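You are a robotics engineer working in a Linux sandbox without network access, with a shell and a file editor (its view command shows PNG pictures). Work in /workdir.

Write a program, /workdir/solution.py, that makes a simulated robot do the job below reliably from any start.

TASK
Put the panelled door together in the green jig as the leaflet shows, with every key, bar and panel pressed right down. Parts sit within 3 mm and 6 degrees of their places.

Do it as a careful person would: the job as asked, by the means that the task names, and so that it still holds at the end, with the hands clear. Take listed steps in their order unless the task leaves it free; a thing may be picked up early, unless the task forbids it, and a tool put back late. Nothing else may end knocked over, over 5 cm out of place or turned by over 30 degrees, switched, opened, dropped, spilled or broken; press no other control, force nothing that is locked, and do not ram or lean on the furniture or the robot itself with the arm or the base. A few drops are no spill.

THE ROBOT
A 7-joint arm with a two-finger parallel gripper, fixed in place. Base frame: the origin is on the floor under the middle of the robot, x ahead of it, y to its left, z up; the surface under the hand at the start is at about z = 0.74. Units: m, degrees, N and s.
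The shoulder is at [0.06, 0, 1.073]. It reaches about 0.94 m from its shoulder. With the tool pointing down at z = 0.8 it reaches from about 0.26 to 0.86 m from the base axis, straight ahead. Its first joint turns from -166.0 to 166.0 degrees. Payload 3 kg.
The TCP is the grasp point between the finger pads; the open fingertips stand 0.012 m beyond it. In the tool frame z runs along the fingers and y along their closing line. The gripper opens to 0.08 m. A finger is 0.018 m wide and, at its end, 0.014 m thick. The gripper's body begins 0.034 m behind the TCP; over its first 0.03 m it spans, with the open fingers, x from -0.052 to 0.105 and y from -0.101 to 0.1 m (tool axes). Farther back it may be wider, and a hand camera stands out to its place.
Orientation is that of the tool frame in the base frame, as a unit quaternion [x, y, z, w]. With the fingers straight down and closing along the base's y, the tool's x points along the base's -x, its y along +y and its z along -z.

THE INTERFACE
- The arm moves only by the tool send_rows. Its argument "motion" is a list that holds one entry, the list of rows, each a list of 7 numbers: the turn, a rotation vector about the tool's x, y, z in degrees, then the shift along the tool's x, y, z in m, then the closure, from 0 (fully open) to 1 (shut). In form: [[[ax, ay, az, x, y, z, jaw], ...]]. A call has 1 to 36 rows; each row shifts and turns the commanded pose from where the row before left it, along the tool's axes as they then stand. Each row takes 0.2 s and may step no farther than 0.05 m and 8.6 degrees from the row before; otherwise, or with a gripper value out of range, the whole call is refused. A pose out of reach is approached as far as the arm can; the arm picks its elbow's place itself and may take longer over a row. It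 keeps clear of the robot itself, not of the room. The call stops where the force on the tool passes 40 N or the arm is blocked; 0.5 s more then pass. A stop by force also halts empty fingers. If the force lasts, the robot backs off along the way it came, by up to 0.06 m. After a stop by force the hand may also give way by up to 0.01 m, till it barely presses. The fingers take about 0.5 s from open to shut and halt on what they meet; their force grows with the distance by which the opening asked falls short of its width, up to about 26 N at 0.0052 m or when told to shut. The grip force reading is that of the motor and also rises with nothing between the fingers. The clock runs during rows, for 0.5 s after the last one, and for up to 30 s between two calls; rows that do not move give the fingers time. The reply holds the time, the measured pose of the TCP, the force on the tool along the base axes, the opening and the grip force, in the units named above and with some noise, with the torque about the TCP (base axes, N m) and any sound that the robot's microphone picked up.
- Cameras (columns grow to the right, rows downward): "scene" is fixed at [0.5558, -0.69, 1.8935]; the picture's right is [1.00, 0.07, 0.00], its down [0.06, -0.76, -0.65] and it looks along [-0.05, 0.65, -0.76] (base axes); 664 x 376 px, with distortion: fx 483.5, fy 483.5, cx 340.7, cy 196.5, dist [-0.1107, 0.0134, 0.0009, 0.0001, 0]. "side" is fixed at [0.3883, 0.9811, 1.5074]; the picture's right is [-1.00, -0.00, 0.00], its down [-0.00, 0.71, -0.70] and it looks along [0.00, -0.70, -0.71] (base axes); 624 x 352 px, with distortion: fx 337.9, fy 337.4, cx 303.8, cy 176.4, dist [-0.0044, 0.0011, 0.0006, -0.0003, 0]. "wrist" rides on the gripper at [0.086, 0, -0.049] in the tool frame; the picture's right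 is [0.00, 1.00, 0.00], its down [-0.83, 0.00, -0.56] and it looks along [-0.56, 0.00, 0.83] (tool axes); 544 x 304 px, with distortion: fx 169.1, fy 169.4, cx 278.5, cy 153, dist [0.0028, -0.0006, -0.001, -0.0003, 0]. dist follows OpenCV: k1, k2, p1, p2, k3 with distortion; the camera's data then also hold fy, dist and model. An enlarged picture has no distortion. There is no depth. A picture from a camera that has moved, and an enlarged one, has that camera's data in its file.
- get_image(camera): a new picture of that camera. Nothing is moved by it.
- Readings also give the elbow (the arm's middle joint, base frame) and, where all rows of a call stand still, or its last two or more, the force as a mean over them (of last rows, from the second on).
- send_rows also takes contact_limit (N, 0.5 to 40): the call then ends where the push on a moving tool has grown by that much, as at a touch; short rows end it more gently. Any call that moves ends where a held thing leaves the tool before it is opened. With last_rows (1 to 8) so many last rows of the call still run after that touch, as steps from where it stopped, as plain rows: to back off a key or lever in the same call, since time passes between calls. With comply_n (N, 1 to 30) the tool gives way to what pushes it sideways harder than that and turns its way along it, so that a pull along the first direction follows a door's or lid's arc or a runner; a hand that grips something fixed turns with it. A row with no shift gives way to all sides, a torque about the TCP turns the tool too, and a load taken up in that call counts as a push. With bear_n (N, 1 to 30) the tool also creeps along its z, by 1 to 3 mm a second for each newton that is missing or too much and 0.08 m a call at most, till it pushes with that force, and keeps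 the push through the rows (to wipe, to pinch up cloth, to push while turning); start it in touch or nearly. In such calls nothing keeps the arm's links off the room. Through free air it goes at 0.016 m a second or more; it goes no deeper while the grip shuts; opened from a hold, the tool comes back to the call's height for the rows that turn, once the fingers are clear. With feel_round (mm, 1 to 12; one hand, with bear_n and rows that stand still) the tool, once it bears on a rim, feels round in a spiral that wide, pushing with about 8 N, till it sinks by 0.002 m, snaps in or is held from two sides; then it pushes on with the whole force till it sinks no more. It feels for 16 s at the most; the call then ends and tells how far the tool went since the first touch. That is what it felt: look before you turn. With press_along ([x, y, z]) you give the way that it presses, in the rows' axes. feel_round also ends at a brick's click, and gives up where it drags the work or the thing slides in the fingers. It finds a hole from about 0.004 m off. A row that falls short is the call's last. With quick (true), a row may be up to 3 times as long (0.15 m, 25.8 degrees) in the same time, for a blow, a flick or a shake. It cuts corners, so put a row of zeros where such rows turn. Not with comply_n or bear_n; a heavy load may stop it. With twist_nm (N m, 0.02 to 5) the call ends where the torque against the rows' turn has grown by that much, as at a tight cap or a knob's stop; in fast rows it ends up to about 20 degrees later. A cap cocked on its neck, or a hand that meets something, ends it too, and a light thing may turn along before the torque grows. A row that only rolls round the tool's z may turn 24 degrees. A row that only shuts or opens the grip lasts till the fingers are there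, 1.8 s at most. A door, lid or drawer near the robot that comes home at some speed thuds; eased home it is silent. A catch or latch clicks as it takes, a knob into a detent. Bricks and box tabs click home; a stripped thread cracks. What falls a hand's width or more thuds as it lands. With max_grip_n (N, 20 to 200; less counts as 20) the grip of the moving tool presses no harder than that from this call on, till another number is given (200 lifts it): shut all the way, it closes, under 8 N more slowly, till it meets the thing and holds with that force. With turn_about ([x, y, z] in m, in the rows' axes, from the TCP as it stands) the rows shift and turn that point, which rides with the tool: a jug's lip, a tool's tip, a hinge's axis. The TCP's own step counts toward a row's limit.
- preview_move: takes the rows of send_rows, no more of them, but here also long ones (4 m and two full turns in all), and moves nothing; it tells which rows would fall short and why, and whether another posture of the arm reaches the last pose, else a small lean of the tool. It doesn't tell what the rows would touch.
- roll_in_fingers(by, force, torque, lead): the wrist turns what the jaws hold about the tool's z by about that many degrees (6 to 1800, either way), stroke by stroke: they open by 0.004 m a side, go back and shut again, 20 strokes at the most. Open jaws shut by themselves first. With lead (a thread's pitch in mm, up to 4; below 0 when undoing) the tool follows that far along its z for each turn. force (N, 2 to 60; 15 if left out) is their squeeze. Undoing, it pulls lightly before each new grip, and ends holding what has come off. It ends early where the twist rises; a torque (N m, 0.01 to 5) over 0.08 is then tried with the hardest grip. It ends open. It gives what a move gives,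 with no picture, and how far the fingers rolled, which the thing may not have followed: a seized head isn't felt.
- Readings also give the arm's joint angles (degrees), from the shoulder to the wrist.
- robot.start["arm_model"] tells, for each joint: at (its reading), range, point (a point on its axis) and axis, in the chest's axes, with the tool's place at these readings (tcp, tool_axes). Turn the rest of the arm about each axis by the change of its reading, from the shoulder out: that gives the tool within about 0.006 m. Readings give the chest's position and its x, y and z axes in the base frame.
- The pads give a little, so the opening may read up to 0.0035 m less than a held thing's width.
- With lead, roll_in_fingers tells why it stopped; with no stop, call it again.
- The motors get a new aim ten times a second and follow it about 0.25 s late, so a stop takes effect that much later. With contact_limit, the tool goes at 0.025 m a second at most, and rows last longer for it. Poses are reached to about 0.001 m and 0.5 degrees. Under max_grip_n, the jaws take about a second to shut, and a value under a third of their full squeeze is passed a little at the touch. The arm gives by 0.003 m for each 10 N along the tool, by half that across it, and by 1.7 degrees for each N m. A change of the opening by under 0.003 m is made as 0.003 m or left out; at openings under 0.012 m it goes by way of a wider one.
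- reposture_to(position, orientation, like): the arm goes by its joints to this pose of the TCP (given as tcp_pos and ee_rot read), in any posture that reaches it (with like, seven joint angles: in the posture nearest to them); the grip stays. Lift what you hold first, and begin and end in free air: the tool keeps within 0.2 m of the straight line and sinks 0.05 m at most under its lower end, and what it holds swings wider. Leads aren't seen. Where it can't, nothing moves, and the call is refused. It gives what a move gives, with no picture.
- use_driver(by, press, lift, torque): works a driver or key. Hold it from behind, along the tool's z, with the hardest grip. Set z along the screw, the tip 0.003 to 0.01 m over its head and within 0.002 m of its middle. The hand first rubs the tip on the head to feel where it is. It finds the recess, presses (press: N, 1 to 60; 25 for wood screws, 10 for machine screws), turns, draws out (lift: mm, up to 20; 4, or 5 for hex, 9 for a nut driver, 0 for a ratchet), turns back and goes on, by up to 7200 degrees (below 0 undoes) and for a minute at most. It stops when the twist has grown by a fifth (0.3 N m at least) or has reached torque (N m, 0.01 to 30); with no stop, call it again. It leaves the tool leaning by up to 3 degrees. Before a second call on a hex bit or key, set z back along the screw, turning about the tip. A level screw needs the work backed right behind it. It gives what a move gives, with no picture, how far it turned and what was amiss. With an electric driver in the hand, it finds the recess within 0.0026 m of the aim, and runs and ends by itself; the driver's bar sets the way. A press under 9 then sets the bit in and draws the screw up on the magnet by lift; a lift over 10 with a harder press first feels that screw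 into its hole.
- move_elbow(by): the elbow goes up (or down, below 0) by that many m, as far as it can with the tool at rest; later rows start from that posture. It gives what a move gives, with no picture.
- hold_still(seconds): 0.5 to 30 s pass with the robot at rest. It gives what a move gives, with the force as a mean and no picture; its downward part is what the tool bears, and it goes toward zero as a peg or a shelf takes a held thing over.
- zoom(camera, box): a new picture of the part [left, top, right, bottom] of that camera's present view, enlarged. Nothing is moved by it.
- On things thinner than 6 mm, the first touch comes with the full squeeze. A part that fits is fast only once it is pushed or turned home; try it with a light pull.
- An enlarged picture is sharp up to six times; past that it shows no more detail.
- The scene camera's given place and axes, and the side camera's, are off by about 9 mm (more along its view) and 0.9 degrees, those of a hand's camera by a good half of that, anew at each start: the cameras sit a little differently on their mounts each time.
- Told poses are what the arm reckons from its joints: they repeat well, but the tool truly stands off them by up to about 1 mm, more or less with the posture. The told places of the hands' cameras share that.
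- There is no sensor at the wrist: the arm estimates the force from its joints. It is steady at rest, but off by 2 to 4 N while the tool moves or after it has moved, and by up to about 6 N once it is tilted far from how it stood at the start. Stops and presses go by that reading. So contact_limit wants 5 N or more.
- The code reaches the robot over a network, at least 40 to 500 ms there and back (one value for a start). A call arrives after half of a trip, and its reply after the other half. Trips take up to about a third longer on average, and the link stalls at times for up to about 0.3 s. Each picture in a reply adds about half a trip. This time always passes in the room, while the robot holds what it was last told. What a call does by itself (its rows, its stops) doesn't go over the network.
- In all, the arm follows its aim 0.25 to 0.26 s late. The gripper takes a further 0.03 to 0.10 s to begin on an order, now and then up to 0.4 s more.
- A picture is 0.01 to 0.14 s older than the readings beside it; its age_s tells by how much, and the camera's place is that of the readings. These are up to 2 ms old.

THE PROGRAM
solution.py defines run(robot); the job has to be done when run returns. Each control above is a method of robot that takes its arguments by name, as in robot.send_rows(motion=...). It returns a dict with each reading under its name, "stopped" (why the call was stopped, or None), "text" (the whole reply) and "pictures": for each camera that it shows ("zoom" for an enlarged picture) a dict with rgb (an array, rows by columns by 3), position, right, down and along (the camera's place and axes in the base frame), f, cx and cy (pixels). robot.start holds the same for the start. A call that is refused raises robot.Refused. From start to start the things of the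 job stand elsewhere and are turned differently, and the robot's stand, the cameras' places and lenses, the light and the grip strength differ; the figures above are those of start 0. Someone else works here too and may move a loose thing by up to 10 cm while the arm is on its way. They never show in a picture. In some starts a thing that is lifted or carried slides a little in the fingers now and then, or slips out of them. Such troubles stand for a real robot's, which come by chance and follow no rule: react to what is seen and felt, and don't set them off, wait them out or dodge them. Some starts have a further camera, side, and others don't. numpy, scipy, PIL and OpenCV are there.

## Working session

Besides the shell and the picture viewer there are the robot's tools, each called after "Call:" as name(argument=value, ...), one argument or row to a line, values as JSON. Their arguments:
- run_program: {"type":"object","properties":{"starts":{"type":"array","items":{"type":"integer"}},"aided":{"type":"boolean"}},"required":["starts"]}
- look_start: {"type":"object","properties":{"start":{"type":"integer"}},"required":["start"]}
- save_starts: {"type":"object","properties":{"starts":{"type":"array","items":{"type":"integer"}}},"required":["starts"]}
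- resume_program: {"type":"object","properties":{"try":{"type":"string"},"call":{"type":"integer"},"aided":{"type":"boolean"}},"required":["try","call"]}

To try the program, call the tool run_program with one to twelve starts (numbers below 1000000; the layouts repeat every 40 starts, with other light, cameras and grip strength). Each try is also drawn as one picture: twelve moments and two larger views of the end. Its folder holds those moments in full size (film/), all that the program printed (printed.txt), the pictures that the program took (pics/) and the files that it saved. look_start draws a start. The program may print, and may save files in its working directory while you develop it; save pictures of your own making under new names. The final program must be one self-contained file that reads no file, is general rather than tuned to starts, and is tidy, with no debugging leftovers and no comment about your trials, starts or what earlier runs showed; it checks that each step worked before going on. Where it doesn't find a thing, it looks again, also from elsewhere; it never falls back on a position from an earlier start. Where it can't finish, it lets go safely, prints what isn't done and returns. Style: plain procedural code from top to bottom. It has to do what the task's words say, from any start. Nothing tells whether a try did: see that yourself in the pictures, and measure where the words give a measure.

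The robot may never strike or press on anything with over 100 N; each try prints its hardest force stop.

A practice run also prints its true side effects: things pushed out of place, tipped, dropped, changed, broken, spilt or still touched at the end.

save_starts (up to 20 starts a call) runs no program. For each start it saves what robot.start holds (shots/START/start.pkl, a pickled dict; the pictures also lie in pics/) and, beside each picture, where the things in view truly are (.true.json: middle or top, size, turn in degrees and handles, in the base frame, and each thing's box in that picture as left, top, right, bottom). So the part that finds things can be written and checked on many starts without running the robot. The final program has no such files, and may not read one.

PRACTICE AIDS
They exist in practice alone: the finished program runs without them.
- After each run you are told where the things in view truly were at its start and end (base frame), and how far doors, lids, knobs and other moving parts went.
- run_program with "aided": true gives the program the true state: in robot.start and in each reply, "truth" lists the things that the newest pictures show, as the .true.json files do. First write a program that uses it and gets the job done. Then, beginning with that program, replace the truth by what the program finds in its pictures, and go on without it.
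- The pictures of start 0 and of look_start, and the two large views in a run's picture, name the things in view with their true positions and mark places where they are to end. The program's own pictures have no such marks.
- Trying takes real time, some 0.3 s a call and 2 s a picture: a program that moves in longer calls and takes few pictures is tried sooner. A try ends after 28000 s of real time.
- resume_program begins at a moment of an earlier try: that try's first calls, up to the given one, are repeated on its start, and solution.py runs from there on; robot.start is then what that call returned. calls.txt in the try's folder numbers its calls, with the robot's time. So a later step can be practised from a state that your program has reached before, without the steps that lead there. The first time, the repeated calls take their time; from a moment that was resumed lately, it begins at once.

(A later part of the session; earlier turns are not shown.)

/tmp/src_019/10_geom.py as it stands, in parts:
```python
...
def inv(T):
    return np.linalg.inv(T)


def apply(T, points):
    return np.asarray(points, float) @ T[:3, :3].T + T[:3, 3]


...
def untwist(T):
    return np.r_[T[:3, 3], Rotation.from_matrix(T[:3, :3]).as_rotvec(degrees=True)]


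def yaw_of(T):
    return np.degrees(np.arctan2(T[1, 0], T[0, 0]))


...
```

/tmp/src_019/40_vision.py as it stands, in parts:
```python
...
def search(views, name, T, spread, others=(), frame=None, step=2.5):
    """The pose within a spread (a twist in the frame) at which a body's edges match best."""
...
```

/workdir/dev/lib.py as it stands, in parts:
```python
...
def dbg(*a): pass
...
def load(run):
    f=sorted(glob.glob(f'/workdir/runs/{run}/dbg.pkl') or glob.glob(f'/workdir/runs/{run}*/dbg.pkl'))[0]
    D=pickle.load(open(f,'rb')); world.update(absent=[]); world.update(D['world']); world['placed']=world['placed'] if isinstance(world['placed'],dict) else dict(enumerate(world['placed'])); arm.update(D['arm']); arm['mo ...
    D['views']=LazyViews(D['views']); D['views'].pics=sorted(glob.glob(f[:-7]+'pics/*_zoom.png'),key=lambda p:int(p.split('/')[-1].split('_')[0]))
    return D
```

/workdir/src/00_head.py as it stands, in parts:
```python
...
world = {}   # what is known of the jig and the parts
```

```bash
cd /workdir; export OMP_NUM_THREADS=1; cat dev/odd.py dev/seq.py dev/show2.py dev/lib.py | head -150; cat src/20_models.py; python dev/odd.py 039_start42 | cut -c1-220 | head -30
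```

```text
exec(open('/workdir/dev/lib.py').read())
import re
HOME={'stile':(0,18),'rail':(0,18),'middle':(0,18),'cross':(5,18),'key':(5,30),'panel':(5,25)}
def state(o,J):
    t=o['truth']; t=t['things'] if isinstance(t,dict) else t
    s=''; n=0
    for x in t:
        c=apply(inv(J),np.array(x['centre'])*1000)
        if abs(c[0])<135 and abs(c[1])<100 and c[2]<45:
            k=[k for k in HOME if k in x['name']]
            if not k: continue
            n+=1
            d=np.round(np.array(x['foot_top_z'])*1000-754-HOME[k[0]])
            if np.abs(d).max()>1 or x['tilt']>1: s+=' %s(%.0f %.0f|%d,%d t%d)'%(k[0][0].upper(),c[0],c[1],*d,x['tilt'])
    return '%d:%s'%(n,s)
for run in sys.argv[1:]:
    D=load(run); txt=open(f'/workdir/runs/{run}/dbg.txt').read(); old=''; out=run
    for m in re.finditer(r'^(\d+)\|v\d+ parts',txt,re.M):
        o=D['log'][int(m.group(1))-1][2]
        if isinstance(o,str) or not o.get('truth'): continue
        s=state(o,world['jig'])
        if s.split(':')[1]!=old: out+='\n   @%s %s'%(m.group(1),s)
        old=s.split(':')[1]
    print(out)
exec(open('/workdir/dev/odd.py').read().split('for run in')[0])
run,first,last=sys.argv[1],int(sys.argv[2]),int(sys.argv[3])
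D=load(run); J=world['jig']; old=None
snaps=sorted(D['snaps']); 
for n,(k,a,o) in enumerate(D['log']):
    if isinstance(o,str) or not o.get('truth') or not first<=n+1<=last: continue
    base=[s for s in snaps if s<=n+1+min(snaps)-min(snaps)]
    if base: J=D['snaps'][base[-1]][0]['jig']
    s=state(o,J)
    if (s!=old or len(sys.argv)>4) and 'tcp_pos' in o:
        p=apply(inv(J),np.array(o['tcp_pos'])*1000)
        print(n+1,k[:4],'tips %.0f %.0f %.1f'%(p[0],p[1],p[2]-12),'op %.0f'%(o['opening']*1000),'F%.0f'%o['contact_force'][2],''.join('%s%s'%(x[0],y) for x,y in a.items() if x in('contact_limit','bear_n')), 'S' if o['stopped'] else '',s)
        old=s
exec(open('/workdir/dev/lib.py').read())
ims=[]; sc=float(sys.argv[3])
for run,ks in eval(sys.argv[1]):
    D=load(run)
    for k in ks:
        v=D['views'][abs(k)]; d=[p for n,p in D['draws'] if n==k]
        ims.append(draw(v,(d[-1] if d else []),sc,flip='tool' in v,text=run[4:]+' '+str(k)))
mont(ims,int(sys.argv[2]),'/tmp/a.png')
import glob,pickle,sys,time,json
for f in sorted(glob.glob('/workdir/src/*.py')): exec(compile(open(f).read(),f,'exec'))
sys.path.insert(0,'/workdir/dev'); from mont import mont
np.set_printoptions(suppress=True,linewidth=200,precision=2)
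world['models']=kit_models()
def draw(v,bodies,sc=1.5,flip=True,text=None):
    im=cv2.resize(np.ascontiguousarray(v['image'].clip(0,255).astype(np.uint8)[...,::-1]),None,fx=sc,fy=sc,interpolation=cv2.INTER_CUBIC)
    B=[(world['models'][n] if isinstance(n,str) else n,T) for n,T in bodies]
    for k,(m,T) in enumerate(B):
        uv=edges_of(v,m,T,B[:k]+B[k+1:])[1]
        for u in ((uv+.5)*sc-.5): cv2.circle(im,(int(round(u[0]*16)),int(round(u[1]*16))),8,(255,0,255),-1,cv2.LINE_AA,4)
    im=np.ascontiguousarray(im[::-1,::-1]) if flip else im
    if text: cv2.putText(im,text,(4,14),0,0.45,(0,255,255),1)
    return im
def survey_views(s):
    st=pickle.load(open(f'/workdir/shots/{s}/start.pkl','rb')); note(st)
    arm['told mount']=arm['mount']=inv(arm['tool'])@told_pose(st['pictures']['wrist']); arm['offset']=np.zeros(3)
    J,L=pickle.load(open(f'/workdir/runs/009_start{s}/log.pkl','rb')); V=[]
    for v in L:
        w=dict(image=v['rgb'].astype(np.float32),f=v['f'],centre=v['c'],told=v['told'],eye=v['told'],fingers=[],tag=v['tag'],reading=v['tool'],opening=v['opening'])
        if v['tag']!='scene': mount_view(w)
        V.append(w)
    return V
S12=[0,1,6,11,12,15,17,18,21,26,31,35]
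def truth(s):
    out={}
    for c in ('scene','side','wrist'):
        for t in json.load(open(f'/workdir/shots/{s}/pics/000_{c}.true.json'))['things']: out[(t['name'],tuple(t['centre']))]=t
    return list(out.values())
NAME={'short mitred rail':'rail','long middle bar':'middle bar','butterfly key':'key','oak panel':'oak panel','long mitred stile':'stile','short cross bar':'cross bar','walnut panel':'walnut panel'}
def views32():
    P=pickle.load(open('/workdir/runs/008_start32/pics.pkl','rb')); X,B,E=pickle.load(open('/workdir/dev/ba3.pkl','rb'))[:3]
    V=[dict(image=p['rgb'].astype(np.float32),f=p['f'],centre=np.array([p['cx'],p['cy']])-.5,eye=told_pose(p)@twist(e)@X['X'],fingers=[],tag=p['tag']) for p,e in zip(P,E)]
    N={'cross':'cross bar','middle':'middle bar','panel':'oak panel'}
    return V,[(N.get(n,n),T) for n,T in B]
def dbg(*a): pass
dbg_view=dbg_draw=dbg_snap=dbg
class LazyViews(list):
    def __getitem__(s,n):
        v=list.__getitem__(s,n)
        if 'fingers' not in v:
            v['image']=v['image'].astype(np.float32) if 'image' in v else cv2.imread(s.pics[n])[...,::-1].astype(np.float32)
            if 'reading' in v: mount_view(v)
            else: v['fingers']=[]
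        return v
def load(run):
    f=sorted(glob.glob(f'/workdir/runs/{run}/dbg.pkl') or glob.glob(f'/workdir/runs/{run}*/dbg.pkl'))[0]
    D=pickle.load(open(f,'rb')); world.update(absent=[]); world.update(D['world']); world['placed']=world['placed'] if isinstance(world['placed'],dict) else dict(enumerate(world['placed'])); arm.update(D['arm']); arm['model']['shoulder']=(arm['model']['chest']+arm['model']['point'][0])[:2]
    D['views']=LazyViews(D['views']); D['views'].pics=sorted(glob.glob(f[:-7]+'pics/*_zoom.png'),key=lambda p:int(p.split('/')[-1].split('_')[0]))
    return D

# ---------------------------------------------------------------- the kit

def frame_member(length, notches):
    """A mitred stile or rail. Its outer edge is at -y; the ledge and the notches are at +y."""
    h = length / 2
    pieces = [prism([(-h, -20), (h, -20), (h - 40, 20), (40 - h, 20)], 0, 5, foot=0.8),
              prism([(-h, -20), (h, -20), (h - 36, 16), (36 - h, 16)], 5, 18)]
    for x in notches:
        pieces = cut(pieces, block(x - 6.5, x + 6.5, 8.5, 30, 5, 30))
    for s in (1, -1):
        mouth = pose((s * (h - 19), -1, 0), -90 - 45 * s)
        outline = apply(mouth, [(-2, -4, 0), (12.5, -7.6, 0), (12.5, 7.6, 0), (-2, 4, 0)])
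        pieces = cut(pieces, prism([tuple(p[:2]) for p in outline], 5, 30))
    return pieces


def kit_models():
    jig = [block(-160, 160, -123, 123, -12, 0)]
    for sx, sy in itertools.product((1, -1), repeat=2):
        jig += [block(sx * 96, sx * 157.4, sy * 104.4, sy * 120.4, 0, 9.1, 1.5),
                block(sx * 141.4, sx * 157.4, sy * 59, sy * 120.4, 0, 9.1, 1.5),
                block(sx * 70.6, sx * 100.6, sy * 33.5, sy * 63.5, 0, 4.2, 1.3)]
    middle = [block(-112, 112, -5.9, 5.9, 5, 18), block(-100.4, 100.4, -9.9, 9.9, 0, 5, foot=0.8)]
    for x in (-37, 37):
        middle = cut(middle, block(x - 6.5, x + 6.5, -9, 9, 11.3, 30))
    key = [prism([(0, -4 * s), (12 * s, -7 * s), (12 * s, 7 * s), (0, 4 * s)], 0, 25, 1.0, foot=1.0)[:-2] for s in (1, -1)]
    panel = [block(-30.6, 30.6, -30.6, 30.6, 0, 8, 13.6, 3, 1.0), block(-17, 17, -17, 17, 8, 20, 1.5)]
    finger = [block(-9.5, 9.5, -0.5, 14, -10, 12), block(-11, 11, 1, 28, -45, -10)]
    return {'jig': solid(jig, 3.0),
            'leaflet': solid([block(-211, 211, 0, 300, -4.1, 0)], 6.0),
            'finger': solid(finger),
            'hand': solid([block(-52, 105, -101, 101, -64, -34), block(-60, 105, -101, 101, -200, -64)], 15.0),
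            'stile': solid(frame_member(282, (-37, 37))),
            'rail': solid(frame_member(208, (0,))),
            'key': solid(key, 1.0),
            'middle bar': solid(middle),
            'cross bar': solid(cut([block(-75.2, 75.2, -5.8, 5.8, 0, 13.1, foot=0.7)], block(-6.5, 6.5, -9, 9, -5, 6.6))),
            'oak panel': solid(panel),
            'walnut panel': solid(panel)}

039_start42
```

```bash
cd /workdir; export OMP_NUM_THREADS=1; python dev/show2.py "[('039_start42',[84,-84,86,-86])]" 2 1.5; cat > /tmp/t.py <<'E'
exec(open('/workdir/dev/lib.py').read())
D=load('039_start42'); J=world['jig']
for n in (350,379,412):
    o=D['log'][n-1][2]
    t=o['truth']; t=t['things'] if isinstance(t,dict) else t
    print(n)
    jj=[x for x in t if 'jig' in x['name']]
    for x in t:
        c=apply(inv(J),np.array(x['centre'])*1000)
        if abs(c[0])<150 and abs(c[1])<120: print('  ',x['name'],c,{k:v for k,v in x.items() if k not in('name','centre','box')})
for s,(n,S) in world['placed'].items(): print(s,n,untwist(S)[[0,1,2,5]],yaw_of(S))
print(yaw_of(J))
E
python /tmp/t.py | cut -c1-250
```

```text
350
   long mitred stile [  3.26 -85.54   8.34] {'size': [0.282, 0.04, 0.018], 'yaw': -45.0, 'tilt': 0, 'foot_top_z': [0.754, 0.772]}
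   short mitred rail [-120.07   -3.5     8.22] {'size': [0.208, 0.04, 0.018], 'yaw': -135.0, 'tilt': 0, 'foot_top_z': [0.754, 0.772]}
   long mitred stile [-0.18 82.73  8.31] {'size': [0.282, 0.04, 0.018], 'yaw': 135.0, 'tilt': 0, 'foot_top_z': [0.754, 0.772]}
   short mitred rail [122.43   1.38   8.43] {'size': [0.208, 0.04, 0.018], 'yaw': 45.0, 'tilt': 0, 'foot_top_z': [0.754, 0.772]}
   butterfly key [125.55 -82.71  16.45] {'size': [0.024, 0.014, 0.025], 'yaw': 179.0, 'tilt': 0, 'foot_top_z': [0.759, 0.784]}
   butterfly key [122.07  86.96  16.41] {'size': [0.024, 0.014, 0.025], 'yaw': -90.0, 'tilt': 0, 'foot_top_z': [0.759, 0.784]}
379
   long mitred stile [  3.26 -85.54   8.34] {'size': [0.282, 0.04, 0.018], 'yaw': -45.0, 'tilt': 0, 'foot_top_z': [0.754, 0.772]}
   short mitred rail [-120.07   -3.5     8.22] {'size': [0.208, 0.04, 0.018], 'yaw': -135.0, 'tilt': 0, 'foot_top_z': [0.754, 0.772]}
   long mitred stile [-0.18 82.73  8.31] {'size': [0.282, 0.04, 0.018], 'yaw': 135.0, 'tilt': 0, 'foot_top_z': [0.754, 0.772]}
   short mitred rail [122.43   1.38   8.43] {'size': [0.208, 0.04, 0.018], 'yaw': 45.0, 'tilt': 0, 'foot_top_z': [0.754, 0.772]}
   butterfly key [125.55 -82.71  16.45] {'size': [0.024, 0.014, 0.025], 'yaw': 179.0, 'tilt': 0, 'foot_top_z': [0.759, 0.784]}
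   butterfly key [122.07  86.96  16.41] {'size': [0.024, 0.014, 0.025], 'yaw': -90.0, 'tilt': 0, 'foot_top_z': [0.759, 0.784]}
   butterfly key [ -5.89  31.66 140.31] {'size': [0.024, 0.014, 0.025], 'yaw': -46.0, 'tilt': 15, 'foot_top_z': [0.881, 0.909]}
412
   long mitred stile [  3.26 -85.54   8.34] {'size': [0.282, 0.04, 0.018], 'yaw': -45.0, 'tilt': 0, 'foot_top_z': [0.754, 0.772]}
   short mitred rail [-120.07   -3.5     8.22] {'size': [0.208, 0.04, 0.018], 'yaw': -135.0, 'tilt': 0, 'foot_top_z': [0.754, 0.772]}
   long mitred stile [-0.18 82.73  8.31] {'size': [0.282, 0.04, 0.018], 'yaw': 135.0, 'tilt': 0, 'foot_top_z': [0.754, 0.772]}
   short mitred rail [122.43   1.38   8.43] {'size': [0.208, 0.04, 0.018], 'yaw': 45.0, 'tilt': 0, 'foot_top_z': [0.754, 0.772]}
   butterfly key [125.55 -82.71  16.45] {'size': [0.024, 0.014, 0.025], 'yaw': 179.0, 'tilt': 0, 'foot_top_z': [0.759, 0.784]}
   butterfly key [122.07  86.96  16.41] {'size': [0.024, 0.014, 0.025], 'yaw': -90.0, 'tilt': 0, 'foot_top_z': [0.759, 0.784]}
   butterfly key [ -5.89  31.66 141.31] {'size': [0.024, 0.014, 0.025], 'yaw': -47.0, 'tilt': 17, 'foot_top_z': [0.882, 0.91]}
0 stile [  0.03  84.11   0.   179.99] 179.9941392813182
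1 stile [  0.17 -83.62   0.    -0.13] -0.12997508204811128
2 rail [121.49   0.03   0.    89.97] 89.97291514741842
3 rail [-121.      0.11    0.    -89.86] -89.85726083549162
4 key [122.02  85.02   5.   -45.  ] -44.99792128460569
5 key [-121.97   84.98    5.     45.  ] 45.00397258020025
6 key [ 122.01  -84.97    5.   -135.01] -135.00884327114946
-46.65285959595525
```

View /tmp/a.png

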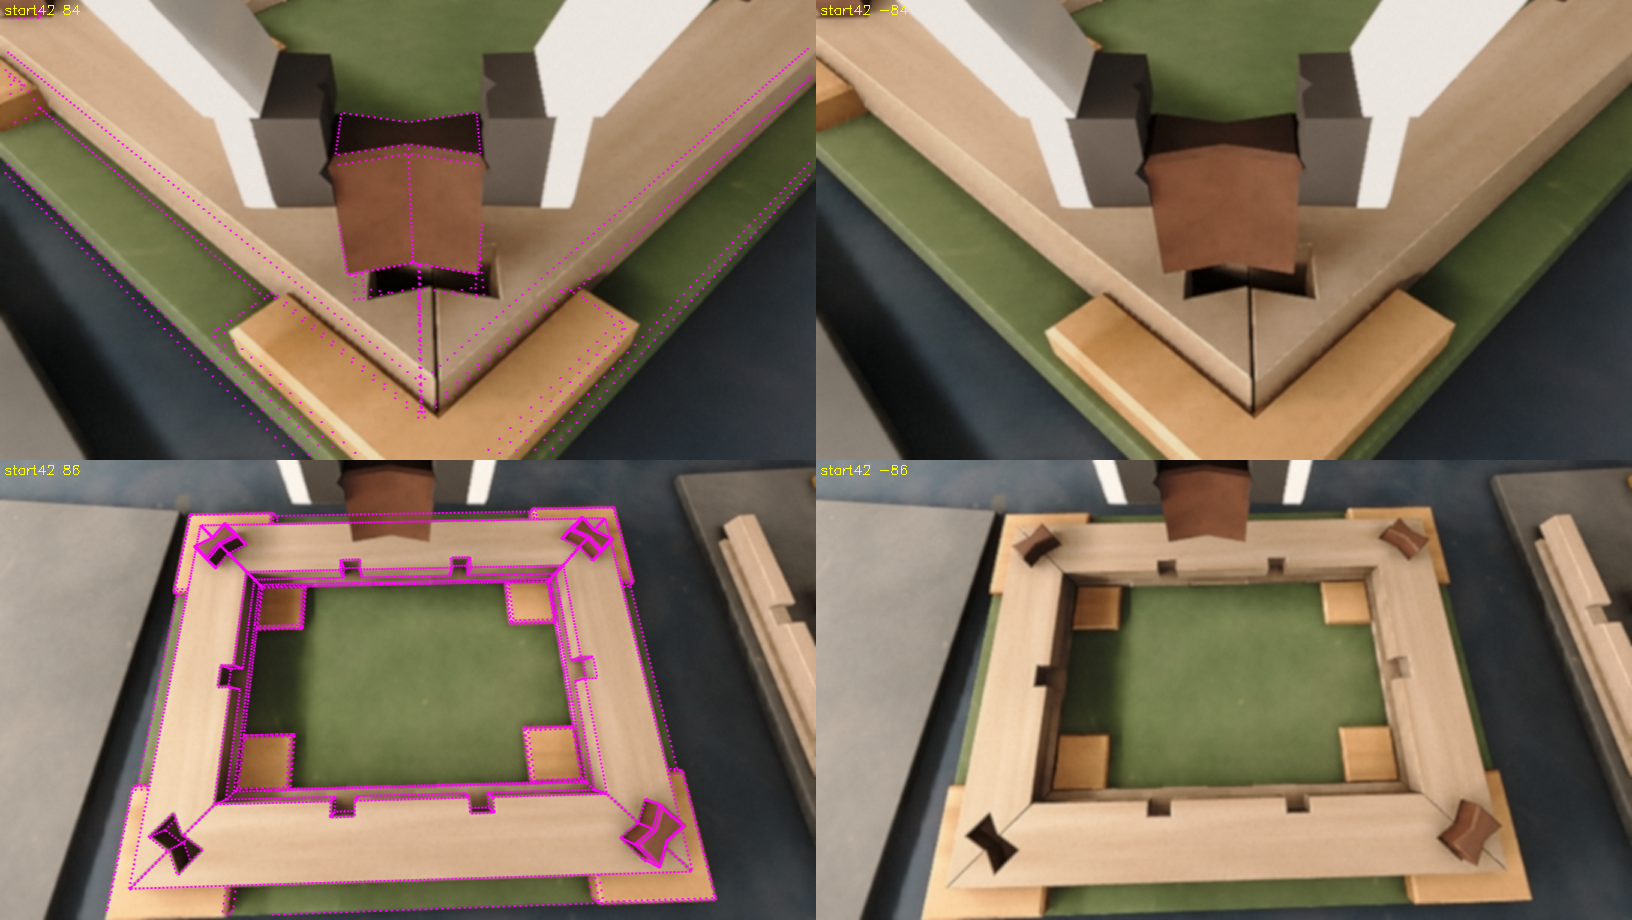

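```bash
cd /workdir; export OMP_NUM_THREADS=1; cat > /tmp/t.py <<'E'
exec(open('/workdir/dev/lib.py').read())
D=load('039_start42')
for s in sorted(D['snaps']):
    J=D['snaps'][s][0]['jig']; print(s,J[:3,3],yaw_of(J))
J=D['snaps'][348][0]['jig']
for n in (350,368,383,398,439,454):
    o=D['log'][n-1][2]
    t=o['truth']; t=t['things'] if isinstance(t,dict) else t
    print(n,D['log'][n-1][0],o['tcp_pos'],o['joint angles'])
    for x in t:
        c=apply(inv(J),np.array(x['centre'])*1000)
        if abs(c[0])<150 and abs(c[1])<120: print('  ',x['name'],c,x['centre'],x['yaw'])
    print(apply(inv(J),np.array(o['tcp_pos'])*1000))
E
python /tmp/t.py | cut -c1-250; sed -n '/^def correction/,/^def agreement/p' src/40_vision.py; grep -n "def " src/40_vision.py
```

```text
13 [533.46 195.35 754.68] -46.1508315725141
49 [533.53 195.33 754.68] -46.12099898302693
85 [533.42 195.58 754.68] -46.12988896474577
122 [532.94 195.51 754.68] -46.21600317450841
165 [533.14 195.86 754.68] -46.354066731418634
203 [533.07 195.75 754.68] -46.37063496062388
225 [533.07 195.75 754.68] -46.37063496062388
250 [533.07 195.75 754.68] -46.37063496062388
287 [533.27 196.14 754.68] -46.37861793987283
306 [533.27 196.14 754.68] -46.37861793987283
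348 [533.26 196.11 754.68] -46.439911688913334
414 [533.49 196.33 754.68] -46.451152922056984
486 [533.49 196.46 754.68] -46.48059170730281
556 [533.87 196.59 754.68] -46.50287131875328
627 [533.63 196.45 754.68] -46.56309672734153
694 [533.73 196.89 754.68] -46.552379566546946
759 [533.9  196.57 754.68] -46.568575632471486
825 [533.92 197.06 754.68] -46.60855158613271
896 [533.84 197.1  754.68] -46.6100666630322
970 [533.69 197.22 754.68] -46.63951672030495
350 send_rows [0.5552, 0.0493, 0.812] [4.1, 20.1, 1.4, 137.1, -1.1, 23.2, -82.4]
   long mitred stile [  2.72 -84.36   8.34] [0.474, 0.136, 0.763] -45.0
   short mitred rail [-120.31   -1.86    8.22] [0.449, 0.282, 0.763] -135.0
   long mitred stile [-0.1  83.92  8.31] [0.594, 0.254, 0.763] 135.0
   short mitred rail [122.2    2.11   8.43] [0.619, 0.109, 0.763] 45.0
   butterfly key [125.02 -81.99  16.45] [0.56, 0.049, 0.771] 179.0
   butterfly key [122.17  87.7   16.41] [0.681, 0.168, 0.771] -90.0
[121.46 -85.25  57.45]
def correction(views, parts, frame, sigma, others=(), start=np.eye(4), reaches=(6, 4, 3, 2)):
    """The small motion, held back by sigma (a twist in the frame), that lays parts on the edges in the views."""
    stiffness, C = np.array(sigma, float) ** -2, start
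    for reach in reaches:
        moved = [(model, C @ T) for model, T in bodies_of(parts)]
        seen = [(view, k, outline(view, *moved[k], moved[:k] + moved[k + 1:] + list(others), 2.5 * (reach <= 3)))
                for view in views for k in range(len(parts))]
        for _ in range(3):
            H, b = np.diag(stiffness), -stiffness * untwist(inv(frame) @ C @ frame)
            for view, k, edges in seen:
                if len(edges[0]):
                    points, gain, offset, weight = edge_equations(view, moved[k][0], C @ parts[k][1], edges, reach)
                    J = jacobian_in(frame, points, gain)
                    H, b = H + J.T @ (J * weight[:, None]), b + J.T @ (weight * offset)
            C = frame @ twist(np.linalg.solve(H, b)) @ inv(frame) @ C
    return C


def fit(views, name, T, sigma, others=(), frame=None, prior=None, reaches=(6, 4, 3, 2)):
    """A body's pose refined from T, held near the prior, and how well the views agree with it."""
    prior = T if prior is None else prior
    frame = pose(centre_of(name, prior) - prior[:3, 3]) @ prior if frame is None else frame
    T = correction(views, [(name, prior)], frame, sigma, others, T @ inv(prior), reaches) @ prior
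    return T, agreement(views, name, T, others)


def edge_maps(view, blur):
    """How clearly an edge of each of twelve directions runs through each pixel."""
    if ('maps', blur) not in view:
        image = cv2.GaussianBlur(view['image'], (0, 0), 0.8)
        gx, gy = (cv2.Sobel(image, -1, k, 1 - k, scale=1 / 8) for k in (1, 0))
        xx, xy, yy = (cv2.GaussianBlur((a * b).sum(-1), (0, 0), 1) for a, b in ((gx, gx), (gx, gy), (gy, gy)))
        level = xx + yy + (4 + 0.06 * image.mean(-1)) ** 2
        maps = [((xx - yy) * np.cos(a) + 2 * xy * np.sin(a)) / level for a in np.radians(np.arange(0, 360, 30))]
        maps = [cv2.GaussianBlur((np.maximum(m, 0) ** 2).astype(np.float32), (0, 0), blur) for m in maps]
        view['maps', blur] = np.pad(maps, ((0, 0), (1, 1), (1, 1)))
    return view['maps', blur]


def search(views, name, T, spread, others=(), frame=None, step=2.5):
    """The pose within a spread (a twist in the frame) at which a body's edges match best."""
    model = world['models'][name]
    frame = pose(centre_of(name, T) - T[:3, 3]) @ T if frame is None else frame
    seen = [(v, *outline(v, model, T, list(others), 0)) for v in views]
    seen = [(v, shown[::1 + len(shown) // 250], w[::1 + len(shown) // 250]) for v, shown, w in seen if len(shown) > 5]
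    if not seen:
        return T
    view, points = seen[0][0], apply(T, model['points'][seen[0][1]])
    ranges = []
    for axis, reach in zip(np.eye(6), spread):
        moved = project(view, apply(frame @ twist(axis) @ inv(frame), points)) - project(view, points)
        ranges.append(np.linspace(-reach, reach, 1 + 2 * int(np.ceil(reach * np.linalg.norm(moved, axis=1).mean() / step))))
    if np.prod([len(r) for r in ranges]) > 30000:
        T = search(views, name, T, spread, others, frame, 1.4 * step)
        return search(views, name, T, [np.ptp(r[:2]) * 0.9 for r in ranges], others, frame, step)
    twists = np.stack(np.meshgrid(*ranges), -1).reshape(-1, 6)
    poses = np.tile(np.eye(4), (len(twists), 1, 1))
    poses[:, :3, :3], poses[:, :3, 3] = Rotation.from_rotvec(twists[:, 3:], degrees=True).as_matrix(), twists[:, :3]
    poses = frame @ poses @ inv(frame) @ T
    score = np.zeros(len(poses))
    for view, shown, weights in seen:
        maps = edge_maps(view, round(0.4 * step, 1))
        ends = np.c_[np.vstack([model['points'][shown], (model['points'] + model['ways'])[shown]]), np.ones(2 * len(shown))]
        for first in range(0, len(poses), 3000):
            q = (inv(view['eye']) @ poses[first:first + 3000])[:, :3].astype(np.float32) @ ends.T.astype(np.float32)
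            (u, u2), (v, v2) = (np.split(q[:, k] / np.maximum(q[:, 2], 1) * view['f'], 2, 1) for k in (0, 1))
            way = np.round(np.arctan2(u2 - u, v - v2) * 12 / np.pi).astype(int) % 12
            column = np.clip(u + view['centre'][0] + 1.5, 0, maps.shape[2] - 1).astype(int)
            row = np.clip(v + view['centre'][1] + 1.5, 0, maps.shape[1] - 1).astype(int)
            score[first:first + 3000] += maps[way, row, column] @ weights
    return poses[score.argmax()]
5:def told_pose(shot):
11:def take(camera, points=None, most=4.0):
32:def mount_view(view):
39:def fingers_at(tool, opening):
43:def bodies_of(parts):
47:def centre_of(name, T):
52:def project(view, points):
57:def in_picture(view, pixels, margin=0):
61:def sample(image, pixels, how=cv2.INTER_LINEAR):
67:def grid(frame, half, step, z=0.0):
75:def edges_of(view, model, T, others):
85:def outline(view, model, T, others, apart):
104:def gap_between(model, T, other, S):
109:def edge_offsets(view, points, ways, reach):
128:def edge_equations(view, model, T, seen, reach):
136:def agreement(views, name, T, others=()):
150:def jacobian_in(frame, points, gain):
156:def correction(views, parts, frame, sigma, others=(), start=np.eye(4), reaches=(6, 4, 3, 2)):
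174:def fit(views, name, T, sigma, others=(), frame=None, prior=None, reaches=(6, 4, 3, 2)):
182:def edge_maps(view, blur):
195:def search(views, name, T, spread, others=(), frame=None, step=2.5):Traceback (most recent call last):
  File "/tmp/t.py", line 9, in <module>
    print(n,D['log'][n-1][0],o['tcp_pos'],o['joint angles'])
                             ~^^^^^^^^^^^
KeyError: 'tcp_pos'
```

```bash
cd /workdir; cat src/50_jig.py; sed -n 1,50p src/40_vision.py; head -14 runs/039_start42/dbg.txt | cut -c1-250; grep -n "door\|jig " runs/039_start42/dbg.txt | head -24 | cut -c1-150
```

```text
# ---------------------------------------------------------------- the jig and the hand camera

def best_matches(plan, pattern, yaws):
    """For each point of a plan view, how well a pattern matches at the best of the yaws, and that yaw."""
    best, at = np.full(plan.shape, -9, np.float32), np.zeros(plan.shape)
    for yaw in yaws:
        spin = cv2.getRotationMatrix2D((len(pattern) // 2,) * 2, -float(yaw), 1)
        score = cv2.filter2D(plan, -1, cv2.warpAffine(pattern, spin, pattern.shape), borderType=cv2.BORDER_REPLICATE)
        at[score > best] = yaw
        best = np.maximum(best, score)
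    return best, at


def green_plate(view, middle, half):
    """The likeliest pose of the jig in a view, from its colour, and how well it matches."""
    ground = grid(pose((*middle, JIG_HEIGHT)), half, 5)
    pixels = project(view, ground)
    r, g, b = np.log(sample(cv2.blur(view['image'], (3, 3)), pixels) + 8).transpose(2, 0, 1)
    green = np.clip((g - np.maximum(r - 0.05, b + 0.08)) / 0.1, 0, 1) * in_picture(view, pixels)
    local, model = grid(np.eye(4), 230, 5), world['models']['jig']
    bare = inside(model, local - (0, 0, 1)) & ~inside(model, local + (0, 0, 1))
    pattern = (2 * bare - 1.0 * inside(model, local - (0, 0, 1), 20)) / bare.sum()
    score, yaws = best_matches(green, pattern.astype(np.float32), range(0, 180, 2))
    J = pose(ground.reshape(-1, 3)[score.argmax()], yaws.flat[score.argmax()])
    return J @ pose(yaw=180 * (J[:2, 1] @ J[:2, 3] < 0)), score.max()


def sighting(view, T):
    """The jig as one view has it: the tool's pose, the jig's pose in the camera, and the weight of that."""
    model = world['models']['jig']
    points, gain, _, weight = edge_equations(view, model, T, outline(view, model, T, [], 2.5), 2)
    A = jacobian_in(T, points, gain)
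    spread = np.linalg.inv(A.T @ (A * weight[:, None])) + np.diag([0.2] * 3 + [0.03] * 3) ** 2
    return view['tool'], inv(view['eye']) @ T, np.linalg.cholesky(np.linalg.inv(spread)).T


def mount_misfit(x, J, sightings):
    J, mount = J @ twist(x[6:]), arm['told mount'] @ twist(x[:6])
    errors = [weight @ untwist(inv(tool @ mount @ seen) @ J) for tool, seen, weight in sightings]
    return np.hstack(errors + [x[:3] / 8, x[3:6], J[:2, 2] / 0.001])


def calibrate(views, J):
    """Finds the hand camera's true mount and the jig's pose from several views of the jig; None if they disagree."""
    turns = np.vstack([np.c_[np.eye(3), v['reading'][:3, :3]] for v in views] + [0.3 * np.eye(3, 6)])
    shifts = np.hstack([(v['told'] - v['reading'])[:3, 3] for v in views] + [np.zeros(3)])
    arm['offset'], place = np.split(np.linalg.lstsq(turns, shifts, rcond=None)[0], 2)
    arm['told mount'] = arm['mount'] = pose(place)
    arm['mount'][:3, :3] = Rotation.from_matrix([(inv(v['reading']) @ v['told'])[:3, :3] for v in views]).mean().as_matrix()
    for doubt in (24, 8, 3, 0):
        sightings = []
        for view in views:
            mount_view(view)
            T = search([view], 'jig', J, doubt * np.array([1, 1, 0.7, 0, 0, 0.12]), step=1.5 + doubt / 10)
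            T, agreed = fit([view], 'jig', T, (3, 3, 3, 0.3, 0.3, 1), reaches=(6, 4, 3, 2) if doubt > 3 else (3, 2))
            if agreed > 0.5:
                sightings.append(sighting(view, T))
        if len(sightings) < 3:
            return None
        best = least_squares(mount_misfit, np.zeros(12), args=(J, sightings), loss='soft_l1', f_scale=2)
        J, arm['mount'] = J @ twist(best.x[6:]), arm['told mount'] @ twist(best.x[:6])
    for view in views:
        mount_view(view)
    return J if len(sightings) > 3 and np.mean(best.fun ** 2) < 4 else None


def box_of(name, T, margin=0.0):
    """The corners of a box round a body."""
    model = world['models'][name]
    return apply(T, list(itertools.product(*zip(model['low'] - margin, model['high'] + margin))))


def set_jig(J):
    """Takes a pose for the jig, and keeps the room behind it free till the leaflet is found."""
    world.update(jig=J, leaflet=J @ pose((0, 160, TABLE_HEIGHT - JIG_HEIGHT)) @ turn((60, 0, 0)))


def find_jig():
    """Finds the jig and the leaflet, and calibrates the hand camera on the jig; tells whether that worked."""
    cameras = [camera for camera in ('scene', 'side') if camera in arm['robot'].start['pictures']]
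    for attempt in range(4):
        J, match = green_plate(take(cameras[attempt % len(cameras)]), (400, 0), 800)
        if match < 0.45:
            aside = hand((350, 300 * (-1) ** attempt, 1100), 0)
            swing(aside, posture(aside))
            continue
        set_jig(J)
        heading = yaw_of(J) + 90
        wide = view_of(J[:3, 3], None, itertools.product((390, 430, 350), (heading, bearing_of(J[:3, 3])), (8, 0, 18)))
        J, match = green_plate(wide, J[:2, 3], 300) if wide else (J, 0)
        if match < 0.45:
            continue
        set_jig(J)
        views = [view_of(J[:3, 3], box_of('jig', J, 15), itertools.product(aways, (heading + turned + 7 * attempt,), slants))
                 for turned, aways, slants in ((0, (270, 300, 330), (3, 13)), (0, (270, 300, 330), (32, 24, 16)),
                                               (90, (270, 300, 330), (24, 14, 4)), (-70, (270, 300, 330), (24, 14, 4)),
                                               (170, (270, 300, 330), (9, 18, 0)))]
        views = [view for view in views if view]
        J = calibrate(views, J) if len(views) > 3 else None
        if J is not None:
            set_jig(J)
            mount_view(wide)
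            foot = J @ pose((0, 205, TABLE_HEIGHT - JIG_HEIGHT))
            T = search([wide], 'leaflet', foot @ turn((60, 0, 0)), (110, 60, 0, 0, 0, 14), frame=foot, step=3)
            T, agreed = fit([wide] + views, 'leaflet', T, (9, 9, 1, 1, 0.2, 3), frame=foot, reaches=(8, 6, 4, 3))
            dbg('leaflet', (inv(J) @ T)[:3, 3], agreed, 'J', J[:3, 3], 'X', untwist(inv(arm['told mount']) @ arm['mount']))  #dev
            if agreed > 0.2:
                world['leaflet'] = T
            return True
    return False


# ---------------------------------------------------------------- pictures

def told_pose(shot):
    T = pose(np.array(shot['position']) * 1000)
    T[:3, :3] = Rotation.from_matrix(np.array([shot['right'], shot['down'], shot['along']]).T).as_matrix()
    return T


def take(camera, points=None, most=4.0):
    """A new view, enlarged round the points (wrist camera only) by no more than most."""
    whole = arm['robot'].start['pictures'][camera]
    size = np.array(whole['rgb'].shape[1::-1])
    middle, span = size / 2, size
    if points is not None:
        lens = {'eye': arm['tool'] @ arm['mount'], 'f': whole['f'], 'centre': (whole['cx'], whole['cy'])}
        pixels = np.clip(project(lens, points), 0, size)
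        span = size * np.clip(((np.ptp(pixels, axis=0) + 12) / size).max(), 1 / most, 1)
        middle = np.clip((pixels.min(0) + pixels.max(0)) / 2, span / 2, size - span / 2)
    box = np.r_[middle - span / 2, middle + span / 2].round().astype(int).tolist()
    shot = arm['robot'].zoom(camera=camera, box=box)['pictures']['zoom']
    view = {'image': shot['rgb'].astype(np.float32), 'f': shot['f'], 'centre': np.array([shot['cx'], shot['cy']]) - 0.5,
            'told': told_pose(shot), 'eye': told_pose(shot), 'fingers': []}
    if camera == 'wrist':
        view.update(reading=arm['tool'], opening=arm['opening'])
        mount_view(view)
    dbg_view(view)  #dev
    return view


def mount_view(view):
    """Works out where the tool, the camera and the fingers truly were."""
    view['tool'] = pose(-arm['offset']) @ view['told'] @ inv(arm['told mount'])
    view['eye'] = view['tool'] @ arm['mount']
    view['fingers'] = fingers_at(view['tool'], view['opening'])


def fingers_at(tool, opening):
    return [(world['models']['finger'], tool @ pose(yaw=a) @ pose((0, opening / 2, 0))) for a in (0, 180)]


def bodies_of(parts):
    return [(world['models'][name], T) for name, T in parts]


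def centre_of(name, T):
    model = world['models'][name]
    return apply(T, (model['low'] + model['high']) / 2)

13|v6 leaflet [ 13.88 216.07 -12.08] 0.79 J [533.46 195.35 754.68] X [-2.71  3.64 -1.68  0.22 -0.84  1.01]
13|v6 ===== 0 stile
13|v6 -- call 13
15|v7 rated stile 0.86/0.65 0.82/0.62 0.36/0.69 0.36/0.48 0.25/0.38 0.16/0.27
15|v7 rated rail 0.68/0.83 0.77/0.58 0.31/0.40 0.27/0.30 0.20/0.36 0.17/0.35
15|v7 rated key 1.00/0.66 1.00/0.65 1.00/0.56 1.00/0.54 1.00/0.52 1.00/0.36 1.00/0.36 1.00/0.34
19|v9 examine stile [277.03 432.62 748.66] 1.37 0.93 moved 0.73
19|v9 off [527.6  223.18   6.77]
19|v9 plan fit [  0.  -2.  19.   0. 180.   0.] (36, 10)
22|v10 last look [277.04 432.55 748.77] 1.37 0.85
23|v10 steer [ 0.56 -0.23  0.   -0.11]
24|v10 steer [-0.84  0.47  0.   -0.11]
25|v10 feel 15 short -0.06 [-2.3 -2.8  0.9] None
26|v10 grip 35.60 [ 0.09  0.57  0.06 -0.11 -0.04  0.11] [-2.4 -2.7  0.8]
17:31|v12 door [ 0.09  0.06 -0.04 -0.    0.   -0.01]
33:49|v14 jig 0.81 [0.06 0.03 0.03]
47:65|v19 door [ 0.05  0.13 -0.02  0.    0.   -0.02]
65:85|v21 jig 0.78 [-0.25  0.1  -0.01]
79:101|v26 door [ 0.16 -0.14  0.04  0.   -0.   -0.  ]
98:122|v28 jig 0.81 [-0.29 -0.4  -0.09]
112:138|v33 door [ 0.08 -0.1  -0.08 -0.01 -0.    0.  ]
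137:165|v35 jig 0.88 [-0.12  0.39 -0.14]
154:186|v40 door [-0.38 -0.4  -0.22  0.    0.   -0.01]
171:205|v42 jig 0.89 [ 0.03 -0.12 -0.02]
212:270|v59 door [-0.49  0.04  0.03  0.    0.   -0.02]
229:289|v61 jig 0.88 [-0.14  0.42 -0.01]
256:333|v77 door [-0.03  0.15 -0.01  0.   -0.   -0.01]
274:352|v79 jig 0.89 [ 0.02 -0.04 -0.06]
289:368|v84 door [-0.24 -0.14  0.02 -0.   -0.   -0.01]
300:379|v86 jig 0.89 [ 0.03  0.13 -0.01]
305:383|v88 door [-0.12 -0.22  0.02 -0.   -0.    0.  ]
316:394|v90 jig 0.89 [-0.08  0.13  0.03]
321:398|v92 door [ 0.01  0.03 -0.02 -0.   -0.   -0.  ]
335:412|v94 jig 0.90 [ 0.05  0.06 -0.03]
353:439|v102 door [-0.04 -0.04 -0.   -0.   -0.   -0.01]
364:450|v104 jig 0.88 [-0.07 -0.04  0.01]
369:454|v106 door [-0.37 -0.31  0.04 -0.   -0.   -0.02]
383:468|v108 jig 0.90 [-0.08  0.05 -0.  ]
```

```bash
cd /workdir; export OMP_NUM_THREADS=1; cat > dev/jerr.py <<'E'
exec(open('/workdir/dev/lib.py').read())
import re
for run in sys.argv[1:]:
    D=load(run); txt=open(f'/workdir/runs/{run}/dbg.txt').read()
    m=re.search(r'^(\d+)\|v\d+ ===== 4',txt,re.M)
    if not m: continue
    n=int(m.group(1)); J=D['snaps'][n][0]['jig']; J0=D['snaps'][min(D['snaps'])][0]['jig']
    P=[]
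    for k in range(n-1,n-6,-1):
        o=D['log'][k][2]
        if isinstance(o,str) or not o.get('truth'): continue
        t=o['truth']; t=t['things'] if isinstance(t,dict) else t
        P=[apply(inv(J),np.array(x['centre'])*1000) for x in t if 'mitred' in x['name']]
        if len(P)==4: break
    P=np.array(P)[:,:2]; Q=np.array([(np.sign(x)*121.5,0) if abs(x)>60 else (0,np.sign(y)*84) for x,y in P])
    yaw=np.degrees((Q[:,0]*P[:,1]-Q[:,1]*P[:,0]).sum()/(Q**2).sum())
    print(run,'shift',(P-Q).mean(0),'yaw %.2f'%yaw,'drift %.2f'%(yaw_of(J)-yaw_of(J0)),'views',txt.split('|')[1][:3],re.search(r'X \[.*\]',txt).group(0))
E
python dev/jerr.py $(ls runs | grep -E "^(029|039)_")
```

```text
029_start1 shift [ 0.08 -0.13] yaw 0.10 drift 0.01 views v6  X [ -2.81  -4.34 -10.1   -0.17  -0.49  -0.03]
029_start10 shift [ 0.85 -0.43] yaw 0.06 drift -0.01 views v6  X [-0.94  3.7  -4.38  0.07 -0.47  0.43]
029_start2 shift [0.47 0.07] yaw -0.56 drift 0.14 views v6  X [ 2.59 -1.43  0.41 -0.17  0.55 -0.38]
029_start21 shift [ 0.24 -1.87] yaw -0.03 drift -0.00 views v6  X [ 2.14 -6.81  9.5   0.11 -0.41  0.35]
029_start23 shift [-0.16  0.27] yaw 0.11 drift 0.01 views v6  X [-1.13  1.3  -2.15  0.51 -0.08  0.12]
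029_start25 shift [0.33 1.1 ] yaw 0.06 drift 0.02 views v6  X [  2.09   2.62 -12.57   0.5   -0.32   0.27]
029_start33 shift [0.1  0.19] yaw 0.01 drift 0.03 views v6  X [-0.99  1.12 -0.71 -0.35  0.02  0.16]
029_start39 shift [0.56 0.5 ] yaw 0.28 drift 0.02 views v6  X [ 3.1   0.91 -7.35  0.35 -0.03  0.21]
029_start5 shift [0.6  0.33] yaw -0.47 drift 0.01 views v6  X [ 4.01 -0.86 -5.42  0.02  0.51 -0.29]
029_start7 shift [0.04 0.13] yaw 0.40 drift 0.06 views v6  X [0.89 1.44 6.28 0.16 0.13 0.15]
039_start41 shift [ 0.36 -0.15] yaw -0.13 drift -0.00 views v6  X [ 0.13 -2.47 19.76  0.01 -0.05  0.4 ]
039_start42 shift [ 0.51 -0.34] yaw 0.78 drift -0.20 views v6  X [-2.71  3.64 -1.68  0.22 -0.84  1.01]
039_start45 shift [-0.59  0.41] yaw -0.06 drift -0.02 views v8  X [ 3.77  1.89  1.37  0.09  0.15 -0.17]
039_start47 shift [ 0.98 -0.01] yaw 0.55 drift -0.17 views v6  X [ 4.2   3.18 -4.38 -0.19 -0.05  0.34]
039_start50 shift [-0.83 -0.38] yaw 0.04 drift 0.04 views v6  X [-2.   -1.17 -6.02  0.35  0.35 -0.09]
039_start53 shift [0.62 0.05] yaw 0.03 drift 0.02 views v6  X [ 4.05 -2.42  8.32  0.39 -0.02  0.05]
039_start58 shift [-0.62  0.41] yaw 0.29 drift -0.00 views v6  X [ 3.37  0.98 -3.34 -0.29  0.11  0.03]
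039_start65 shift [1.37 0.17] yaw -0.12 drift 0.01 views v6  X [ 0.3  -3.42 -1.04  0.01  0.04  0.22]
039_start68 shift [-0.04 -0.22] yaw -0.06 drift 0.08 views v6  X [-4.19  2.07  4.78 -0.17 -0.18  0.1 ]
039_start73 shift [ 0.4  -0.75] yaw -0.27 drift 0.01 views v6  X [-0.24 -1.44 -3.63  0.05  0.27 -0.45]
```

```bash
cd /workdir; awk '/===== 4/{f=1} f' runs/039_start68/dbg.txt | grep -v "steer\|feel" | cut -c1-170 | head -90
```

```text
166|v35 ===== 4 key
166|v35 -- call 166
170|v37 examine key [ 84.48 378.06 747.35] 90.89 0.65 moved 18.28
174|v39 examine key [ 84.01 353.15 746.68] 89.10 0.65 moved 0.30
174|v39 off [509.19 114.77  44.78]
174|v39 plan shift [ -0.    -8.68  12.36 -68.62 -68.62 -69.71] (np.float64(24.0), 8)
177|v40 last look [ 84.3  377.92 747.47] 90.51 0.73
181|v40 grip 22.80 [ 0.43 -0.02 -4.36  0.01  0.07 -0.14] [ 0.5  0.7 -0.5]
184|v41 load [0.77 0.77 0.77] [ 0.04 -0.18  0.05  0.01  0.42 -0.14]
188|v41 -- call 188
193|v43 examine key [297.85 479.09 755.4 ] 90.21 0.70 moved 0.37
193|v43 off [308.67 228.18  35.88]
193|v43 plan shift [  0.     8.54  12.53  69.44  69.44 -69.18] (np.float64(24.0), 8)
196|v44 last look [272.76 479.22 755.09] 89.73 0.74
200|v44 grip 23.10 [-0.12 -0.45  0.89  0.11 -0.21  0.02] [ 0.8 -0.2  1. ]
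201|v44 STOP send_rows stopped in row 4: the held thing left the tool; the commanded pose is now the measured one
201|v44 LOST key [-235.8    17.57   44.5 ]
201|v44 -- call 201
205|v46 examine key [271.4  479.59 755.27] 90.10 0.74 moved 1.66
205|v46 off [310.12 228.41  36.06]
205|v46 plan shift [ -0.     8.52  12.49  69.21  69.21 -69.33] (np.float64(24.0), 8)
208|v47 last look [271.24 479.46 755.58] 89.99 0.83
212|v47 grip 23.10 [-0.08 -0.26  0.2  -0.    0.1  -0.03] [ 1.5 -0.8  0.2]
215|v48 load [0.59 0.61 0.6 ] [ 0.03 -0.12  0.26  0.03  0.04 -0.1 ]
219|v48 -- call 219
224|v50 examine key [284.67 466.96 755.39] 90.17 0.66 moved 0.47
224|v50 off [308.66 228.59  35.85]
224|v50 plan shift [ -0.    -8.53  12.52 -69.4  -69.4  -69.2 ] (np.float64(24.0), 8)
227|v51 last look [284.97 491.94 755.63] 90.05 0.71
231|v51 grip 23.10 [ 0.42  0.33  0.25 -0.16 -0.16 -0.1 ] [1.3 0.9 0.9]
233|v51 STOP reposture_to the held thing left the tool; the commanded pose is now the measured one
233|v51 LOST key [-225.17   38.13   44.69]
233|v51 -- call 233
237|v53 examine key [299.45 484.45 755.63] 89.72 0.69 moved 3.80
237|v53 off [308.71 233.08  35.69]
237|v53 plan shift [ -0.     8.56  12.46  69.07  69.07 -69.41] (np.float64(24.0), 8)
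240|v54 last look [274.81 479.94 755.44] 90.08 0.84
244|v54 grip 23.10 [-0.79 -0.32  0.18  0.02  0.05  0.01] [0.9 0.7 1. ]
247|v55 load [0.55 0.53 0.59] [-0.34 -0.16 -0.08  0.05  0.01 -0.1 ]
251|v55 -- call 251
256|v57 examine key [282.28 492.3  755.18] 90.42 0.63 moved 0.25
256|v57 off [310.48 231.41  36.79]
256|v57 plan shift [  0.     8.58  12.44  68.97 -68.97  69.48] (np.float64(24.0), 8)
259|v58 last look [282.41 492.23 755.43] 90.21 0.74
263|v58 grip 23.10 [ 0.54 -0.   -0.53 -0.03 -0.1   0.01] [0.6 0.2 0.4]
266|v59 load [0.72 0.71 0.67] [-0.3  -0.17 -0.09 -0.1   0.3  -0.  ]
270|v59 -- call 270
275|v61 examine key [297.2  481.5  755.54] 90.16 0.68 moved 0.61
275|v61 off [311.06 206.5   35.72]
275|v61 plan shift [  0.    -8.53  12.52 -69.4  -69.4  -69.21] (np.float64(24.0), 8)
278|v62 last look [272.65 476.73 755.35] 89.86 0.71
282|v62 grip 23.10 [-0.28  0.31 -0.19 -0.2  -0.1  -0.05] [0. 0. 2.]
285|v63 load [0.72 0.72 0.72] [ 0.04 -0.17  0.   -0.02  0.23 -0.06]
289|v63 -- call 289
294|v65 examine key [295.71 472.26 755.09] 89.89 0.73 moved 0.68
294|v65 off [313.16 232.74  36.16]
294|v65 plan shift [  0.     8.52  12.48  69.2   69.2  -69.33] (np.float64(24.0), 8)
297|v66 last look [274.47 485.75 755.04] 89.53 0.66
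301|v66 grip 23.10 [ 0.14 -0.12 -0.34  0.08 -0.03  0.19] [ 0.5 -0.2  1.5]
304|v67 load [0.55 0.55 0.56] [ 0.09 -0.12  0.03 -0.04 -0.08  0.06]
308|v67 -- call 308
313|v69 examine key [282.68 491.03 755.53] 90.35 0.70 moved 0.52
313|v69 off [310.33 230.33  35.96]
313|v69 plan shift [  0.     8.57  12.45  69.02 -69.02  69.45] (np.float64(24.0), 8)
316|v70 last look [282.73 491.02 755.53] 90.12 0.75
320|v70 grip 23.10 [ 0.67  0.45 -0.12 -0.18 -0.21 -0.4 ] [ 0.3 -0.9  1.6]
323|v71 load [0.73 0.73 0.73] [ 0.09 -0.26  0.23 -0.    0.18 -0.15]
327|v71 -- call 327
332|v73 examine key [297.02 481.63 755.37] 90.01 0.71 moved 0.25
332|v73 off [311.36 206.7   35.94]
332|v73 plan shift [ -0.    -8.5   12.5  -69.29 -69.29 -69.28] (np.float64(24.0), 8)
335|v74 last look [272.58 476.46 755.18] 90.00 0.68
339|v74 grip 23.10 [-0.07 -0.03  0.38  0.    0.01  0.12] [0.4 0.  0.7]
342|v75 load [0.71 0.71 0.72] [ 0.03 -0.09 -0.12 -0.03  0.22  0.02]
```

```bash
cd /workdir; export OMP_NUM_THREADS=1; python dev/odd.py 039_start65 | cut -c1-200; grep "=====" runs/039_start65/dbg.txt | tr '\n' ' '
```

```text
039_start65
   @556 11: C(-37 1|1,11 t5) C(36 1|1,11 t4)
   @608 12: S(0 -84|-1,9 t7) C(-38 3|8,9 t1) S(-1 86|3,10 t4) C(36 1|7,14 t3) P(-0 37|-5,0 t5) P(0 -37|0,2 t2) K(122 -83|4,7 t7) K(-120 -86|9,16 t19) K(122 83|3,7 t10)
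   @632 12: S(0 -84|-1,9 t7) C(-37 2|6,9 t2) S(-1 86|3,10 t4) C(37 1|7,14 t3) P(-0 37|-5,0 t5) P(0 -37|0,2 t2) K(123 -84|4,8 t7) K(-120 -85|9,16 t19) K(122 83|3,7 t9)
   @653 13: S(3 -84|-1,9 t6) C(-35 3|7,9 t2) S(2 86|3,10 t3) C(39 1|7,14 t3) P(1 37|-5,1 t6) P(2 -37|0,3 t2) K(124 -84|5,8 t6) K(-118 -86|8,16 t21) K(125 83|2,6 t11)
   @686 14: S(4 -84|-1,9 t6) C(-34 3|7,10 t2) S(3 86|2,10 t2) C(40 1|7,14 t3) P(2 37|-5,1 t6) P(3 -36|0,3 t2) K(125 -85|6,8 t5) K(-118 -86|9,15 t16) K(125 84|1,6 t11)
   @734 15: S(3 -84|-1,9 t6) C(-35 3|6,10 t2) S(1 87|-2,11 t3) C(39 1|5,9 t2) P(77 37|0,2 t2) P(2 37|-5,0 t5) P(3 -36|0,3 t2) K(124 -84|5,8 t7) K(-119 -86|9,15 t16) K(123 85|0,1 t2)
   @791 16: S(0 -84|0,2 t2) C(-37 3|6,8 t2) S(-0 87|-2,11 t3) C(37 1|6,6 t0) P(76 37|0,2 t2) P(-0 37|-5,0 t5) P(-72 39|-2,2 t3) K(123 -84|7,8 t3) K(-120 -85|5,11 t18) K(123 84|0,1 t2)
13|v6 ===== 0 stile 48|v14 ===== 1 stile 84|v21 ===== 2 rail 124|v28 ===== 3 rail 172|v39 ===== 4 key 208|v46 ===== 5 key 288|v63 ===== 6 key 324|v70 ===== 7 key 357|v77 ===== 8 middle bar 412|v85 ===== 9 cross bar 464|v92 ===== 10 cross bar 516|v99 ===== 11 oak panel 556|v108 ===== 12 oak panel 608|v119 ===== 13 walnut panel 653|v130 ===== 14 walnut panel 686|v137 ===== 15 walnut panel 734|v146 ===== 16 walnut panel 791|v157 ===== 17 final 
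```

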